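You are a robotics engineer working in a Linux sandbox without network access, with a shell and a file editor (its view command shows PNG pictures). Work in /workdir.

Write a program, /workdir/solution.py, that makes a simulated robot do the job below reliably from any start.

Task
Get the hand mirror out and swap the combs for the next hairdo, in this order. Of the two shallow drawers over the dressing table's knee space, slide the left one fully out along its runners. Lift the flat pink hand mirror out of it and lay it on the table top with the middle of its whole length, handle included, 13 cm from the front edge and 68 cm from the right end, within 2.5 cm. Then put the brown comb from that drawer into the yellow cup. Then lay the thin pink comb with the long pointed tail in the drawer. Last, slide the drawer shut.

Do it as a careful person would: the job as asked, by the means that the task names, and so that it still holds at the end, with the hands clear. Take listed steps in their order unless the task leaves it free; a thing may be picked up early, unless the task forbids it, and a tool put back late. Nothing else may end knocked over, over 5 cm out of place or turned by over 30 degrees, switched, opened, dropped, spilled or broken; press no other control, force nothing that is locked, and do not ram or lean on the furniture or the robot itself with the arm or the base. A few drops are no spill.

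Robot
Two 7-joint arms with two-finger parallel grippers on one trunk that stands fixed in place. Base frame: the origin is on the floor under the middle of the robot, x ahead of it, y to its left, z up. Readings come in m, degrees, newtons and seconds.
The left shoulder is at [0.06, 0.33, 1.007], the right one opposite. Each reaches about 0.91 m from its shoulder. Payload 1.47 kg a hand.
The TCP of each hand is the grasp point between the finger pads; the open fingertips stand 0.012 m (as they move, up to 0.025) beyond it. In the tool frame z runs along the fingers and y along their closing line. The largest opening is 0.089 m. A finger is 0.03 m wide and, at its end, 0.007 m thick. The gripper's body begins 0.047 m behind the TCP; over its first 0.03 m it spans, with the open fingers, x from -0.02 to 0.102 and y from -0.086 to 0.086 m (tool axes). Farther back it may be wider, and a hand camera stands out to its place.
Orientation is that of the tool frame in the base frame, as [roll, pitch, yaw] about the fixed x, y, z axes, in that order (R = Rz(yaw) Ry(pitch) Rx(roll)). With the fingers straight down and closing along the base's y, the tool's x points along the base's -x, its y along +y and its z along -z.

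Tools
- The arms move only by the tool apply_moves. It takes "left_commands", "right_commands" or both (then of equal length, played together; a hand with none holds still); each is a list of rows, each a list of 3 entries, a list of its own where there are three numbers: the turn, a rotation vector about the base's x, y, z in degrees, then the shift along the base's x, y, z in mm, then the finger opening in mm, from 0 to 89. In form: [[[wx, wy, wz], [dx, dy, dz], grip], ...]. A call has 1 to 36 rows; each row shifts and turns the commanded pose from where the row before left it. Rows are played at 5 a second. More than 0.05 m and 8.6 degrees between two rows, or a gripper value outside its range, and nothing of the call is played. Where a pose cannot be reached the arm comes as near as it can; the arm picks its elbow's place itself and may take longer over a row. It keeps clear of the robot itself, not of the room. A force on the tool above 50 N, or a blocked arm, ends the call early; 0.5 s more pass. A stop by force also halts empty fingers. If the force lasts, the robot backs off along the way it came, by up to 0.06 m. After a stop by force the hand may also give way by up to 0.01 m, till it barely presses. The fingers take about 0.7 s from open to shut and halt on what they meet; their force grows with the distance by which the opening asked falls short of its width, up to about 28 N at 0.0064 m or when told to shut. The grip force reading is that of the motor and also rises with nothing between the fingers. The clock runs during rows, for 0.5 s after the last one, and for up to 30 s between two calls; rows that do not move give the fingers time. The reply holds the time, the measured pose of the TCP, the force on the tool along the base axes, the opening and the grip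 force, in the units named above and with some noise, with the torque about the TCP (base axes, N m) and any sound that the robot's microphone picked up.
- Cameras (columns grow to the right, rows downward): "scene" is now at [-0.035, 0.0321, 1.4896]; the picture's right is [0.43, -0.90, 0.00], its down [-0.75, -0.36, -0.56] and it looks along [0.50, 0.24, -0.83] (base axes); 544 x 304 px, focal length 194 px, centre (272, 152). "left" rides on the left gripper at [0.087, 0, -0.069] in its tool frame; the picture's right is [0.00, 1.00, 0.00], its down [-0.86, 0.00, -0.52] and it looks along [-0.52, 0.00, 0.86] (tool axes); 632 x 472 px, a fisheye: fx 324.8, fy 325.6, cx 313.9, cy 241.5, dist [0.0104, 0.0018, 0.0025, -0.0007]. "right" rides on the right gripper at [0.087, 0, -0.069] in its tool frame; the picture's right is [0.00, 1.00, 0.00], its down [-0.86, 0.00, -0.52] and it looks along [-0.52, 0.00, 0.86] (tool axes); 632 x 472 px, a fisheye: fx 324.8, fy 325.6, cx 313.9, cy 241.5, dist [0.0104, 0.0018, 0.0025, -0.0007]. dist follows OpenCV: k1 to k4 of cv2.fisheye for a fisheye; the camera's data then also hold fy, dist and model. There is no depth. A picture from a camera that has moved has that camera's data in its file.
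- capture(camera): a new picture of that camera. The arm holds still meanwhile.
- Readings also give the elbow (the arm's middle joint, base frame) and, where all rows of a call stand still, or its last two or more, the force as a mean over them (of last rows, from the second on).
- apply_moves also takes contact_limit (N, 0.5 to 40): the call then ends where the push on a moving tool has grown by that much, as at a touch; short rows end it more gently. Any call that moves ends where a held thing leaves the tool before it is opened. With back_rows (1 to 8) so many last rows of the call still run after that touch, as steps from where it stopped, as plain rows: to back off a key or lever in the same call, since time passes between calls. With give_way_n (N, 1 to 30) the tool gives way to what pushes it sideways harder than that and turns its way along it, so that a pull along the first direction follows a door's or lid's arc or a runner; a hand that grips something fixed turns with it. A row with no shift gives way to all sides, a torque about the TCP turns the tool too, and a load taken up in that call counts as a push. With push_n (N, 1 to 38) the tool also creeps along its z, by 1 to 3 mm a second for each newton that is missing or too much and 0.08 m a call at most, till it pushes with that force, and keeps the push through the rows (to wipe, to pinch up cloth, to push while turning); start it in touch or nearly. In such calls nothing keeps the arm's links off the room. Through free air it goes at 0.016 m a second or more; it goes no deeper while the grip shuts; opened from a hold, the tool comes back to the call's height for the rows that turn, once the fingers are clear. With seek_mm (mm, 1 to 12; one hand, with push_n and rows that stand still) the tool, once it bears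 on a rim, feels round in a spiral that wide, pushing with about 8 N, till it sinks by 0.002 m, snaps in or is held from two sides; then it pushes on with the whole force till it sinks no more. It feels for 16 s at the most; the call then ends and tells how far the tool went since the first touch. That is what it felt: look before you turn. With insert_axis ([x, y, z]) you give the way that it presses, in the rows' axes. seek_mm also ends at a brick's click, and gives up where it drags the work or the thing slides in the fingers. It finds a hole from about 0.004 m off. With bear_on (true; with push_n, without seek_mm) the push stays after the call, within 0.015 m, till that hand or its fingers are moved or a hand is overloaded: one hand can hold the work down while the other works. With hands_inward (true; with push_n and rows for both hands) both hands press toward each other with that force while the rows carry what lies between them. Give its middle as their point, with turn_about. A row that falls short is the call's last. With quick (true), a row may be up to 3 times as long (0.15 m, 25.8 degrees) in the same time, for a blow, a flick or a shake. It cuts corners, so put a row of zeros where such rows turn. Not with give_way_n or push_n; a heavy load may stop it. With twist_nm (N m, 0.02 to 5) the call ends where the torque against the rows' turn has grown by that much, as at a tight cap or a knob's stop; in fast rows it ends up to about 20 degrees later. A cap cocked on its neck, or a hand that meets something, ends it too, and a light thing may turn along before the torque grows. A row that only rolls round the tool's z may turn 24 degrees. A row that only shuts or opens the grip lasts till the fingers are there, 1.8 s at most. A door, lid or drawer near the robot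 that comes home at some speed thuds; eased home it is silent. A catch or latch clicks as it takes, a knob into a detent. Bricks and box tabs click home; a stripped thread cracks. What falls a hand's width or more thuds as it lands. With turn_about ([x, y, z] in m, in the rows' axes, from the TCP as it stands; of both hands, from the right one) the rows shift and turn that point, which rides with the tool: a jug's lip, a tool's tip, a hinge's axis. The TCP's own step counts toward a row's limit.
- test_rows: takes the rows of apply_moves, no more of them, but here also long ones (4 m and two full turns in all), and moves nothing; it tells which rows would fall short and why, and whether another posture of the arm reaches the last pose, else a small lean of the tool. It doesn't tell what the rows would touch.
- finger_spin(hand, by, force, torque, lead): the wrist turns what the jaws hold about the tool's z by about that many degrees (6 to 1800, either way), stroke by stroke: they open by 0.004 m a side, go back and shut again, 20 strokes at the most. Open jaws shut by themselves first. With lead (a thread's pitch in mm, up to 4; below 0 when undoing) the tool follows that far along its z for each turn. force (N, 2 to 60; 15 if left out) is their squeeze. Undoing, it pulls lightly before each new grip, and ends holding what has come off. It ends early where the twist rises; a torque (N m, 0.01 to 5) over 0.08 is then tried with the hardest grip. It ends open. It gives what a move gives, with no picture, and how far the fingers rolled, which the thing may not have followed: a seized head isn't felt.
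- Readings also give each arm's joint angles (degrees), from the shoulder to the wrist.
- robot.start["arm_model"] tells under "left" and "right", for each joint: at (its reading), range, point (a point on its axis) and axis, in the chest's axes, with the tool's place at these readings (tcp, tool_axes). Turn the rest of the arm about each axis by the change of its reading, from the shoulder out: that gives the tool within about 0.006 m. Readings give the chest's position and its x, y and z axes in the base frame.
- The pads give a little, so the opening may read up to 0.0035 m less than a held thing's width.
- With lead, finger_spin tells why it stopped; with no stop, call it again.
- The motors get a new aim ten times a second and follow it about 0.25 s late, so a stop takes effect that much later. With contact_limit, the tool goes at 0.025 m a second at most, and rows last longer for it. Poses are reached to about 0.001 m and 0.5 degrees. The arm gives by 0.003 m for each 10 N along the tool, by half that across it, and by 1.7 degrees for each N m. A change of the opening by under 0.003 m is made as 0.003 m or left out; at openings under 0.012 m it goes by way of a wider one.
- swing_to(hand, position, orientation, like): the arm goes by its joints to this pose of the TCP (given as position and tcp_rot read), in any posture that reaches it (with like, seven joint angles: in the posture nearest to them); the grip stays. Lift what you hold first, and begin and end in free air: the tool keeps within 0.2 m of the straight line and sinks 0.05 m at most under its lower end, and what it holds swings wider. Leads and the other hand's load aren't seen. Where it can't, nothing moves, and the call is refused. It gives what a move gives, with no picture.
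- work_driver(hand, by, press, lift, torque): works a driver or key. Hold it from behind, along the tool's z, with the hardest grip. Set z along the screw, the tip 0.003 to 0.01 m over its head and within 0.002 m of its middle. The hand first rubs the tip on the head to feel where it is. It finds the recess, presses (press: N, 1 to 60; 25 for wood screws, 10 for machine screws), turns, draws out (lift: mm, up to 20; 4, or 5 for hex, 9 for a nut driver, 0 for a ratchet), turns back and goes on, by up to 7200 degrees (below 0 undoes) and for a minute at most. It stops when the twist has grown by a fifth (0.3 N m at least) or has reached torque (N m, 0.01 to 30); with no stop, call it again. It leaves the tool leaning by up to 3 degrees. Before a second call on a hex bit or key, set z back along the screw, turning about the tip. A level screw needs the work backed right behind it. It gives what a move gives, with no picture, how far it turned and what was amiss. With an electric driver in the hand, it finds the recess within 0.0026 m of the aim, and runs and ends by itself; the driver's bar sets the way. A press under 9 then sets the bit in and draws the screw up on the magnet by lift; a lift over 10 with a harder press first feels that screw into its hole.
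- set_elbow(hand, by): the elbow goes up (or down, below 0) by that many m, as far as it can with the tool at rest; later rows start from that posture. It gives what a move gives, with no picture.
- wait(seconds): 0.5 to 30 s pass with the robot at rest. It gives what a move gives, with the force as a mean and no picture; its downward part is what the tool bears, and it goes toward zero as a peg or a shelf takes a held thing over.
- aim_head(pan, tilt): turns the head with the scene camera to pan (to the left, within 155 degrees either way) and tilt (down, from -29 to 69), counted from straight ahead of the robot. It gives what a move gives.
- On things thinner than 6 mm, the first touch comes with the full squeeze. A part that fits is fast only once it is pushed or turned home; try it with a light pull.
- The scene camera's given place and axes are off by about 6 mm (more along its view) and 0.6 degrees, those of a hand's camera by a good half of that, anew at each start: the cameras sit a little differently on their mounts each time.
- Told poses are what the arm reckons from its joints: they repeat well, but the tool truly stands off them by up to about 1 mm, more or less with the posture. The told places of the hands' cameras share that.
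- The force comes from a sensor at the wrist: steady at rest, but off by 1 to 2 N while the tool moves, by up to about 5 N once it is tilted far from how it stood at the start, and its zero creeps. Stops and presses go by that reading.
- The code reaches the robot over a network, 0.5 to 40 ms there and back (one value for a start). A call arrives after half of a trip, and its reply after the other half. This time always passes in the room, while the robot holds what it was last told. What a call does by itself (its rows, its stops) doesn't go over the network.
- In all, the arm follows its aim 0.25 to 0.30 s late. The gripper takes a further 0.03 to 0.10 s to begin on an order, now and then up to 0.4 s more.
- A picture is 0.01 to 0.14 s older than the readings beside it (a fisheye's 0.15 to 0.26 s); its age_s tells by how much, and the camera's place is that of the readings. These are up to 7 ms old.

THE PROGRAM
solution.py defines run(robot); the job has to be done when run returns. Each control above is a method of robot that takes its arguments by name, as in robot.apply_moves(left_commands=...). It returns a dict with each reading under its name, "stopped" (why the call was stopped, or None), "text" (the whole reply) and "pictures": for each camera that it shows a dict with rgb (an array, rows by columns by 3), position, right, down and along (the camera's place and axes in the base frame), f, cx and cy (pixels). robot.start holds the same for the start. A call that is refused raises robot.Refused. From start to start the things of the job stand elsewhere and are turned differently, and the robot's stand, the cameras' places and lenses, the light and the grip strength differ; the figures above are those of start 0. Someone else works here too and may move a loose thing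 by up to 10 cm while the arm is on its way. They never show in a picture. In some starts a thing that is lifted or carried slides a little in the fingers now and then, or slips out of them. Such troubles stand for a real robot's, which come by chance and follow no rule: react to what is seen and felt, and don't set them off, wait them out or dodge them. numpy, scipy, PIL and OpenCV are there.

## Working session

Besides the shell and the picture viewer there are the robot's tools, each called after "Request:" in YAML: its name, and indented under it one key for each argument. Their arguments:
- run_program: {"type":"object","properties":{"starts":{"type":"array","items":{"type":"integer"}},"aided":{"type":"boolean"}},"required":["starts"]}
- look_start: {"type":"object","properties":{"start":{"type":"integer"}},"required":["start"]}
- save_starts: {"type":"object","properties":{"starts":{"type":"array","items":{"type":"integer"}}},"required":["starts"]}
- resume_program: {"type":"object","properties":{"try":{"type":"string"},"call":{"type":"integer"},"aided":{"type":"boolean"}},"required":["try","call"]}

Start 0 reads:
time: 0.0
left_position: [0.3695, 0.2789, 1.1072]
left_tcp_rot: [-180.0, 0.0, -180.0]
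left_contact_force: [0.0, 0.0, 0.0]
left_torque: [0.0, 0.0, 0.0]
left_opening: 0.0887
left_grasp_force: 0.1
left_joint angles: [64.6, -42.2, -34.8, 121.3, -22.7, 95.0, -144.8]
left_elbow: [0.016, 0.4919, 1.253]
right_position: [0.3809, -0.0932, 1.1489]
right_tcp_rot: [180.0, -0.1, 179.9]
right_contact_force: [0.0, 0.0, 0.0]
right_torque: [0.0, 0.0, 0.0]
right_opening: 0.0887
right_grasp_force: 0.0
right_joint angles: [44.2, -13.3, -6.5, 100.8, -1.5, 92.5, -142.1]
right_elbow: [0.0521, -0.3459, 1.3038]
chest position: [-0.0, 0.0002, 1.0071]
chest axes: [[1.0, 0.0, 0.0], [0.0, 1.0, 0.0], [0.0, 0.0, 1.0]]
head pan, tilt: [25.6, 56.0]
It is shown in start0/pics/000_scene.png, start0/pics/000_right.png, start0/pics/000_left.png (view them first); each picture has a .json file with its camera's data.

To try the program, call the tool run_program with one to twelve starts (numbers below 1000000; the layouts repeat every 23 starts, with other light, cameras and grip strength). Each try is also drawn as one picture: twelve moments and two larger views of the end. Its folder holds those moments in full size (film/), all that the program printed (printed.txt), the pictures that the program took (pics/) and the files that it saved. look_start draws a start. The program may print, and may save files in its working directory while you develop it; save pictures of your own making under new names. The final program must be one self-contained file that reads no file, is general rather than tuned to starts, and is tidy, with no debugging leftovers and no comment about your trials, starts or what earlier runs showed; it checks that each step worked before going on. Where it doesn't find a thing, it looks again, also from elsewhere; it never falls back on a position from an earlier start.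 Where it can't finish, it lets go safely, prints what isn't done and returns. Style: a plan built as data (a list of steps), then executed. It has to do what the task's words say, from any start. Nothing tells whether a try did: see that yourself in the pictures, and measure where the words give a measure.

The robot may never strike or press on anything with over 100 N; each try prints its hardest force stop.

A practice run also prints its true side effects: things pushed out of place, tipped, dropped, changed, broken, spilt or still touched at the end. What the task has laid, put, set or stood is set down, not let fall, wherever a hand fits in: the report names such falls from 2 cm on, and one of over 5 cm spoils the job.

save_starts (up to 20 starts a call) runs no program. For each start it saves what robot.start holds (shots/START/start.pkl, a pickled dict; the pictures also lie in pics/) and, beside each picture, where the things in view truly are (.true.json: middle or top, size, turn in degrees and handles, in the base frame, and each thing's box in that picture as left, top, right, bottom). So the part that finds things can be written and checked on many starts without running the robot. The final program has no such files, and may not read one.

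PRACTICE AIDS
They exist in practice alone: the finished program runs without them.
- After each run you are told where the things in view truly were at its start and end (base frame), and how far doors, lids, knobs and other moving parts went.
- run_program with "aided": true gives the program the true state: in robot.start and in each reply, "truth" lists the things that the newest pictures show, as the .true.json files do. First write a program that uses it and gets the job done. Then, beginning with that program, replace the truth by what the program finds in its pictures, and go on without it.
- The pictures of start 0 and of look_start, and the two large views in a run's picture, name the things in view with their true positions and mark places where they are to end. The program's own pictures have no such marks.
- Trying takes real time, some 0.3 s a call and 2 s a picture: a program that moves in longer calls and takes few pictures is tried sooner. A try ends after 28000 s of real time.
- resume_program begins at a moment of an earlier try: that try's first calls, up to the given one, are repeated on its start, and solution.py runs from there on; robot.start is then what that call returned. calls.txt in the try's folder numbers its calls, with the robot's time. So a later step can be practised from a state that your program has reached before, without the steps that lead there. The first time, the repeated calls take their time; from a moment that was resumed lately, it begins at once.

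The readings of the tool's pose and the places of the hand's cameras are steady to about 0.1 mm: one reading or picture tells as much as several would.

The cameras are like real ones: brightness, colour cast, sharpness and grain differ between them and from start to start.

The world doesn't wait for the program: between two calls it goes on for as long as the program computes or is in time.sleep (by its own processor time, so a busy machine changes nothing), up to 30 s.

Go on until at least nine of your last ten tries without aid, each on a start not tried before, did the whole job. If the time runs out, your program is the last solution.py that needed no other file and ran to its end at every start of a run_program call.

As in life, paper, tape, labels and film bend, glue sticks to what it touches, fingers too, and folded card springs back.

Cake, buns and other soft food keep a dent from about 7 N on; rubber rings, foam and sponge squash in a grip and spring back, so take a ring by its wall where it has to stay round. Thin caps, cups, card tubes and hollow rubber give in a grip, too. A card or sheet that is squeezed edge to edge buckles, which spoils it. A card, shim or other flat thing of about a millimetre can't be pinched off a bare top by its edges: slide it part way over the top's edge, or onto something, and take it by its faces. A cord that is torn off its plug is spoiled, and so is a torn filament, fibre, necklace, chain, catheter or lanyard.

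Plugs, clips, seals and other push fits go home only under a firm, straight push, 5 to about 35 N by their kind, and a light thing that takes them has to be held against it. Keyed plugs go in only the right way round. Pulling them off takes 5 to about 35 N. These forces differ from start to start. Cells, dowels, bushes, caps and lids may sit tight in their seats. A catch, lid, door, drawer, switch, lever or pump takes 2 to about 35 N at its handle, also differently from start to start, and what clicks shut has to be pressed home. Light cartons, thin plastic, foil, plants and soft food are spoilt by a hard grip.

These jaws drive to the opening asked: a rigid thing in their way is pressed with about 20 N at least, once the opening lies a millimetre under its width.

```bash
cd /workdir; ls -laR . | head -50; cat start0/pics/*.json; nproc; free -g; python3 -c "import cv2, numpy, scipy; print(cv2.__version__, numpy.__version__, scipy.__version__)"; pip list 2>/dev/null
```

```text
.:
total 16
drwxr-xr-x  4 agent agent 4096 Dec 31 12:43 .
drwxr-xr-x 22 root  root  4096 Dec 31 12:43 ..
drwxr-xr-x  2 agent agent 4096 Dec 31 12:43 pics
drwxr-xr-x  3 agent agent 4096 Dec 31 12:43 start0

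./pics:
total 8
drwxr-xr-x 2 agent agent 4096 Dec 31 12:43 .
drwxr-xr-x 4 agent agent 4096 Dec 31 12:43 ..

./start0:
total 12
drwxr-xr-x 3 agent agent 4096 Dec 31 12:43 .
drwxr-xr-x 4 agent agent 4096 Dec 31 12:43 ..
drwxr-xr-x 2 agent agent 4096 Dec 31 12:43 pics

./start0/pics:
total 1056
drwxr-xr-x 2 agent agent   4096 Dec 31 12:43 .
drwxr-xr-x 3 agent agent   4096 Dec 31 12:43 ..
-rw-r--r-- 1 agent agent    272 Jan  1  1970 000_left.json
-rw-r--r-- 1 agent agent 391548 Jan  1  1970 000_left.png
-rw-r--r-- 1 agent agent    269 Jan  1  1970 000_right.json
-rw-r--r-- 1 agent agent 375511 Jan  1  1970 000_right.png
-rw-r--r-- 1 agent agent    197 Jan  1  1970 000_scene.json
-rw-r--r-- 1 agent agent 288791 Jan  1  1970 000_scene.png
{"position": [0.2826, 0.2787, 1.1758], "right": [-0.0008, 1.0, -0.0001], "down": [0.8551, 0.0008, 0.5185], "along": [0.5185, 0.0004, -0.8551], "f": 324.8, "cx": 313.9, "cy": 241.5, "fy": 325.6, "dist": [0.0104, 0.0018, 0.0025, -0.0007], "model": "fisheye", "age_s": 0.227}{"position": [0.2945, -0.0929, 1.2175], "right": [0.0006, 1.0, -0.001], "down": [0.8564, 0.0, 0.5164], "along": [0.5164, -0.0011, -0.8564], "f": 324.8, "cx": 313.9, "cy": 241.5, "fy": 325.6, "dist": [0.0104, 0.0018, 0.0025, -0.0007], "model": "fisheye", "age_s": 0.259}{"position": [-0.035, 0.0321, 1.4896], "right": [0.4322, -0.9018, 0.0], "down": [-0.7475, -0.3583, -0.5593], "along": [0.5044, 0.2417, -0.829], "f": 193.5, "cx": 272.0, "cy": 152.0, "age_s": 0.022}2
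               total        used        free      shared  buff/cache   available
Mem:               3           0           3           0           0           3
Swap:              0           0           0
4.12.0 2.3.5 1.16.1
```

View /workdir/start0/pics/000_scene.png

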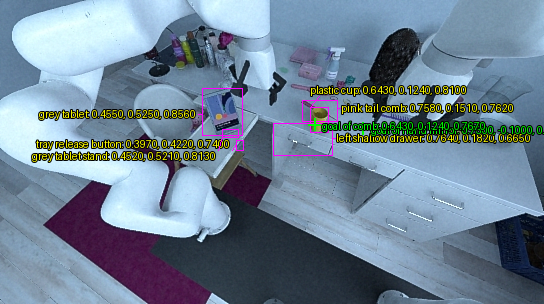

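View /workdir/start0/pics/000_left.png

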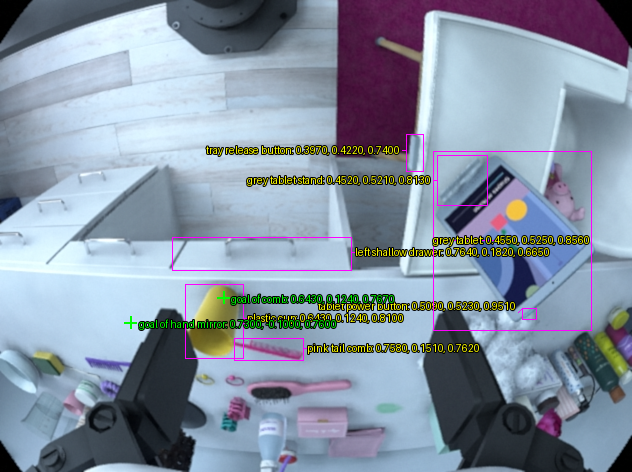

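View /workdir/start0/pics/000_right.png

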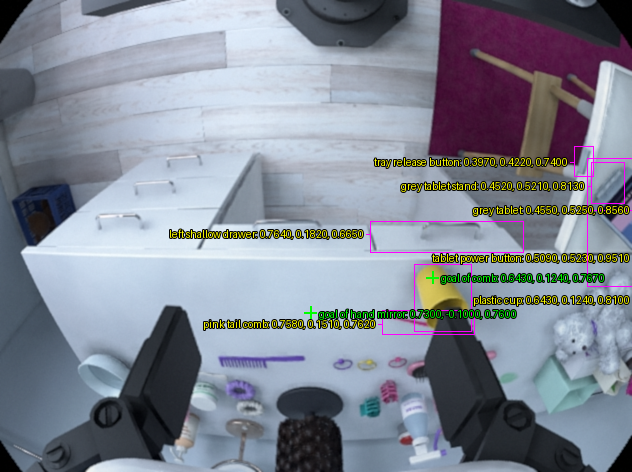

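Request:
save_starts:
  starts: [0,1,2,3,4,5,6,7,8,9,10,11,12,13,14,15,16,17,18,19]

```text
shots/0: start.pkl, pics/000_scene.true.json, pics/000_right.true.json, pics/000_left.true.json
shots/1: start.pkl, pics/000_scene.true.json, pics/000_right.true.json, pics/000_left.true.json
shots/2: start.pkl, pics/000_scene.true.json, pics/000_right.true.json, pics/000_left.true.json
shots/3: start.pkl, pics/000_scene.true.json, pics/000_right.true.json, pics/000_left.true.json
shots/4: start.pkl, pics/000_scene.true.json, pics/000_right.true.json, pics/000_left.true.json
shots/5: start.pkl, pics/000_scene.true.json, pics/000_right.true.json, pics/000_left.true.json
shots/6: start.pkl, pics/000_scene.true.json, pics/000_right.true.json, pics/000_left.true.json
shots/7: start.pkl, pics/000_scene.true.json, pics/000_right.true.json, pics/000_left.true.json
shots/8: start.pkl, pics/000_scene.true.json, pics/000_right.true.json, pics/000_left.true.json
shots/9: start.pkl, pics/000_scene.true.json, pics/000_right.true.json, pics/000_left.true.json
shots/10: start.pkl, pics/000_scene.true.json, pics/000_right.true.json, pics/000_left.true.json
shots/11: start.pkl, pics/000_scene.true.json, pics/000_right.true.json, pics/000_left.true.json
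shots/12: start.pkl, pics/000_scene.true.json, pics/000_right.true.json, pics/000_left.true.json
shots/13: start.pkl, pics/000_scene.true.json, pics/000_right.true.json, pics/000_left.true.json
shots/14: start.pkl, pics/000_scene.true.json, pics/000_right.true.json, pics/000_left.true.json
shots/15: start.pkl, pics/000_scene.true.json, pics/000_right.true.json, pics/000_left.true.json
shots/16: start.pkl, pics/000_scene.true.json, pics/000_right.true.json, pics/000_left.true.json
shots/17: start.pkl, pics/000_scene.true.json, pics/000_right.true.json, pics/000_left.true.json
shots/18: start.pkl, pics/000_scene.true.json, pics/000_right.true.json, pics/000_left.true.json
shots/19: start.pkl, pics/000_scene.true.json, pics/000_right.true.json, pics/000_left.true.json
```

```bash
cd /workdir; ls -R shots | head -30; cat shots/0/pics/*.true.json
```

```text
shots:
0
1
10
11
12
13
14
15
16
17
18
19
2
3
4
5
6
7
8
9

shots/0:
pics
start.pkl

shots/0/pics:
000_left.json
000_left.png
000_left.true.json
{"time_s": 0.0, "things": [{"name": "left shallow drawer", "centre": [0.764, 0.182, 0.665], "handles": [[0.572, 0.183, 0.685]], "moves": "slides", "axis": [-1.0, 0.0, 0.0], "now": 0.0, "shut_open": [0.0, 0.32], "box": [172, 237, 351, 270]}, {"name": "dressing table front strip", "top": [0.73, -0.2, 0.76], "size": [1.12, 0.24], "yaw": -90.0}, {"name": "plastic cup", "centre": [0.643, 0.124, 0.81], "size": [0.074, 0.072, 0.1], "yaw": 57.0, "tilt": 0, "foot_top_z": [0.76, 0.86], "box": [185, 284, 243, 358]}, {"name": "pink tail comb", "centre": [0.758, 0.151, 0.762], "size": [0.22, 0.028, 0.004], "yaw": 72.0, "tilt": 0, "foot_top_z": [0.76, 0.764], "box": [234, 338, 303, 360]}, {"name": "tablet power button", "centre": [0.509, 0.523, 0.951], "handles": [[0.51, 0.523, 0.953]], "moves":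 "slides", "axis": [-0.21, -0.25, -0.94], "now": -0.0, "shut_open": [0.0, 0.001], "box": [522, 308, 536, 319]}, {"name": "grey tablet", "centre": [0.455, 0.525, 0.856], "size": [0.128, 0.008, 0.2], "yaw": -39.0, "tilt": 19, "foot_top_z": [0.76, 0.952], "box": [433, 151, 591, 330]}, {"name": "tray release button", "centre": [0.397, 0.422, 0.74], "handles": [[0.397, 0.416, 0.74]], "moves": "slides", "axis": [0.0, 1.0, 0.0], "now": -0.0, "shut_open": [0.0, 0.006], "box": [406, 134, 423, 171]}, {"name": "grey tablet stand", "centre": [0.452, 0.521, 0.813], "size": [0.08, 0.092, 0.112], "yaw": -39.0, "tilt": 0, "foot_top_z": [0.757, 0.869], "box": [437, 155, 487, 205]}]}{"time_s": 0.0, "things": [{"name": "left shallow drawer", "centre": [0.764, 0.182, 0.665], "handles": [[0.572, 0.183, 0.685]], "moves": "slides", "axis": [-1.0, 0.0, 0.0], "now": 0.0, "shut_open": [0.0, 0.32], "box": [370, 221, 523, 252]}, {"name": "dressing table front strip", "top": [0.73, -0.2, 0.76], "size": [1.12, 0.24], "yaw": -90.0}, {"name": "plastic cup", "centre": [0.643, 0.124, 0.81], "size": [0.074, 0.072, 0.1], "yaw": 57.0, "tilt": 0, "foot_top_z": [0.76, 0.86], "box": [414, 264, 471, 331]}, {"name": "pink tail comb", "centre": [0.758, 0.151, 0.762], "size": [0.22, 0.028, 0.004], "yaw": 72.0, "tilt": 0, "foot_top_z": [0.76, 0.764], "box": [382, 310, 474, 334]}, {"name": "tablet power button", "centre": [0.509, 0.523, 0.951], "handles": [[0.51, 0.523, 0.953]], "moves": "slides", "axis": [-0.21, -0.25, -0.94], "now": -0.0, "shut_open": [0.0, 0.001], "box": [662, 268, 668, 276]}, {"name": "grey tablet", "centre": [0.455, 0.525, 0.856], "size": [0.128, 0.008, 0.2], "yaw": -39.0, "tilt": 19, "foot_top_z": [0.76, 0.952], "box": [587, 158, 689, 286]}, {"name": "tray release button", "centre": [0.397, 0.422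, 0.74], "handles": [[0.397, 0.416, 0.74]], "moves": "slides", "axis": [0.0, 1.0, 0.0], "now": -0.0, "shut_open": [0.0, 0.006], "box": [574, 146, 593, 176]}, {"name": "grey tablet stand", "centre": [0.452, 0.521, 0.813], "size": [0.08, 0.092, 0.112], "yaw": -39.0, "tilt": 0, "foot_top_z": [0.757, 0.869], "box": [591, 162, 624, 203]}]}{"time_s": 0.0, "things": [{"name": "left shallow drawer", "centre": [0.764, 0.182, 0.665], "handles": [[0.572, 0.183, 0.685]], "moves": "slides", "axis": [-1.0, 0.0, 0.0], "now": 0.0, "shut_open": [0.0, 0.32], "box": [273, 123, 332, 155]}, {"name": "dressing table front strip", "top": [0.73, -0.2, 0.76], "size": [1.12, 0.24], "yaw": -90.0}, {"name": "plastic cup", "centre": [0.643, 0.124, 0.81], "size": [0.074, 0.072, 0.1], "yaw": 57.0, "tilt": 0, "foot_top_z": [0.76, 0.86], "box": [310, 107, 328, 132]}, {"name": "pink tail comb", "centre": [0.758, 0.151, 0.762], "size": [0.22, 0.028, 0.004], "yaw": 72.0, "tilt": 0, "foot_top_z": [0.76, 0.764], "box": [302, 100, 337, 121]}, {"name": "tablet power button", "centre": [0.509, 0.523, 0.951], "handles": [[0.51, 0.523, 0.953]], "moves": "slides", "axis": [-0.21, -0.25, -0.94], "now": -0.0, "shut_open": [0.0, 0.001]}, {"name": "grey tablet", "centre": [0.455, 0.525, 0.856], "size": [0.128, 0.008, 0.2], "yaw": -39.0, "tilt": 19, "foot_top_z": [0.76, 0.952], "box": [202, 88, 242, 135]}, {"name": "tray release button", "centre": [0.397, 0.422, 0.74], "handles": [[0.397, 0.416, 0.74]], "moves": "slides", "axis": [0.0, 1.0, 0.0], "now": -0.0, "shut_open": [0.0, 0.006], "box": [236, 140, 243, 150]}, {"name": "grey tablet stand", "centre": [0.452, 0.521, 0.813], "size": [0.08, 0.092, 0.112], "yaw": -39.0, "tilt": 0, "foot_top_z": [0.757, 0.869], "box": [222, 129, 238, 137]}]}
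```

Request:
save_starts:
  starts: [20,21,22,23,24,25,26,27,28,29,30,31,32,33,34,35,36,37,38,39]

```text
shots/20: start.pkl, pics/000_scene.true.json, pics/000_right.true.json, pics/000_left.true.json
shots/21: start.pkl, pics/000_scene.true.json, pics/000_right.true.json, pics/000_left.true.json
shots/22: start.pkl, pics/000_scene.true.json, pics/000_right.true.json, pics/000_left.true.json
shots/23: start.pkl, pics/000_scene.true.json, pics/000_right.true.json, pics/000_left.true.json
shots/24: start.pkl, pics/000_scene.true.json, pics/000_right.true.json, pics/000_left.true.json
shots/25: start.pkl, pics/000_scene.true.json, pics/000_right.true.json, pics/000_left.true.json
shots/26: start.pkl, pics/000_scene.true.json, pics/000_right.true.json, pics/000_left.true.json
shots/27: start.pkl, pics/000_scene.true.json, pics/000_right.true.json, pics/000_left.true.json
shots/28: start.pkl, pics/000_scene.true.json, pics/000_right.true.json, pics/000_left.true.json
shots/29: start.pkl, pics/000_scene.true.json, pics/000_right.true.json, pics/000_left.true.json
shots/30: start.pkl, pics/000_scene.true.json, pics/000_right.true.json, pics/000_left.true.json
shots/31: start.pkl, pics/000_scene.true.json, pics/000_right.true.json, pics/000_left.true.json
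shots/32: start.pkl, pics/000_scene.true.json, pics/000_right.true.json, pics/000_left.true.json
shots/33: start.pkl, pics/000_scene.true.json, pics/000_right.true.json, pics/000_left.true.json
shots/34: start.pkl, pics/000_scene.true.json, pics/000_right.true.json, pics/000_left.true.json
shots/35: start.pkl, pics/000_scene.true.json, pics/000_right.true.json, pics/000_left.true.json
shots/36: start.pkl, pics/000_scene.true.json, pics/000_right.true.json, pics/000_left.true.json
shots/37: start.pkl, pics/000_scene.true.json, pics/000_right.true.json, pics/000_left.true.json
shots/38: start.pkl, pics/000_scene.true.json, pics/000_right.true.json, pics/000_left.true.json
shots/39: start.pkl, pics/000_scene.true.json, pics/000_right.true.json, pics/000_left.true.json
```

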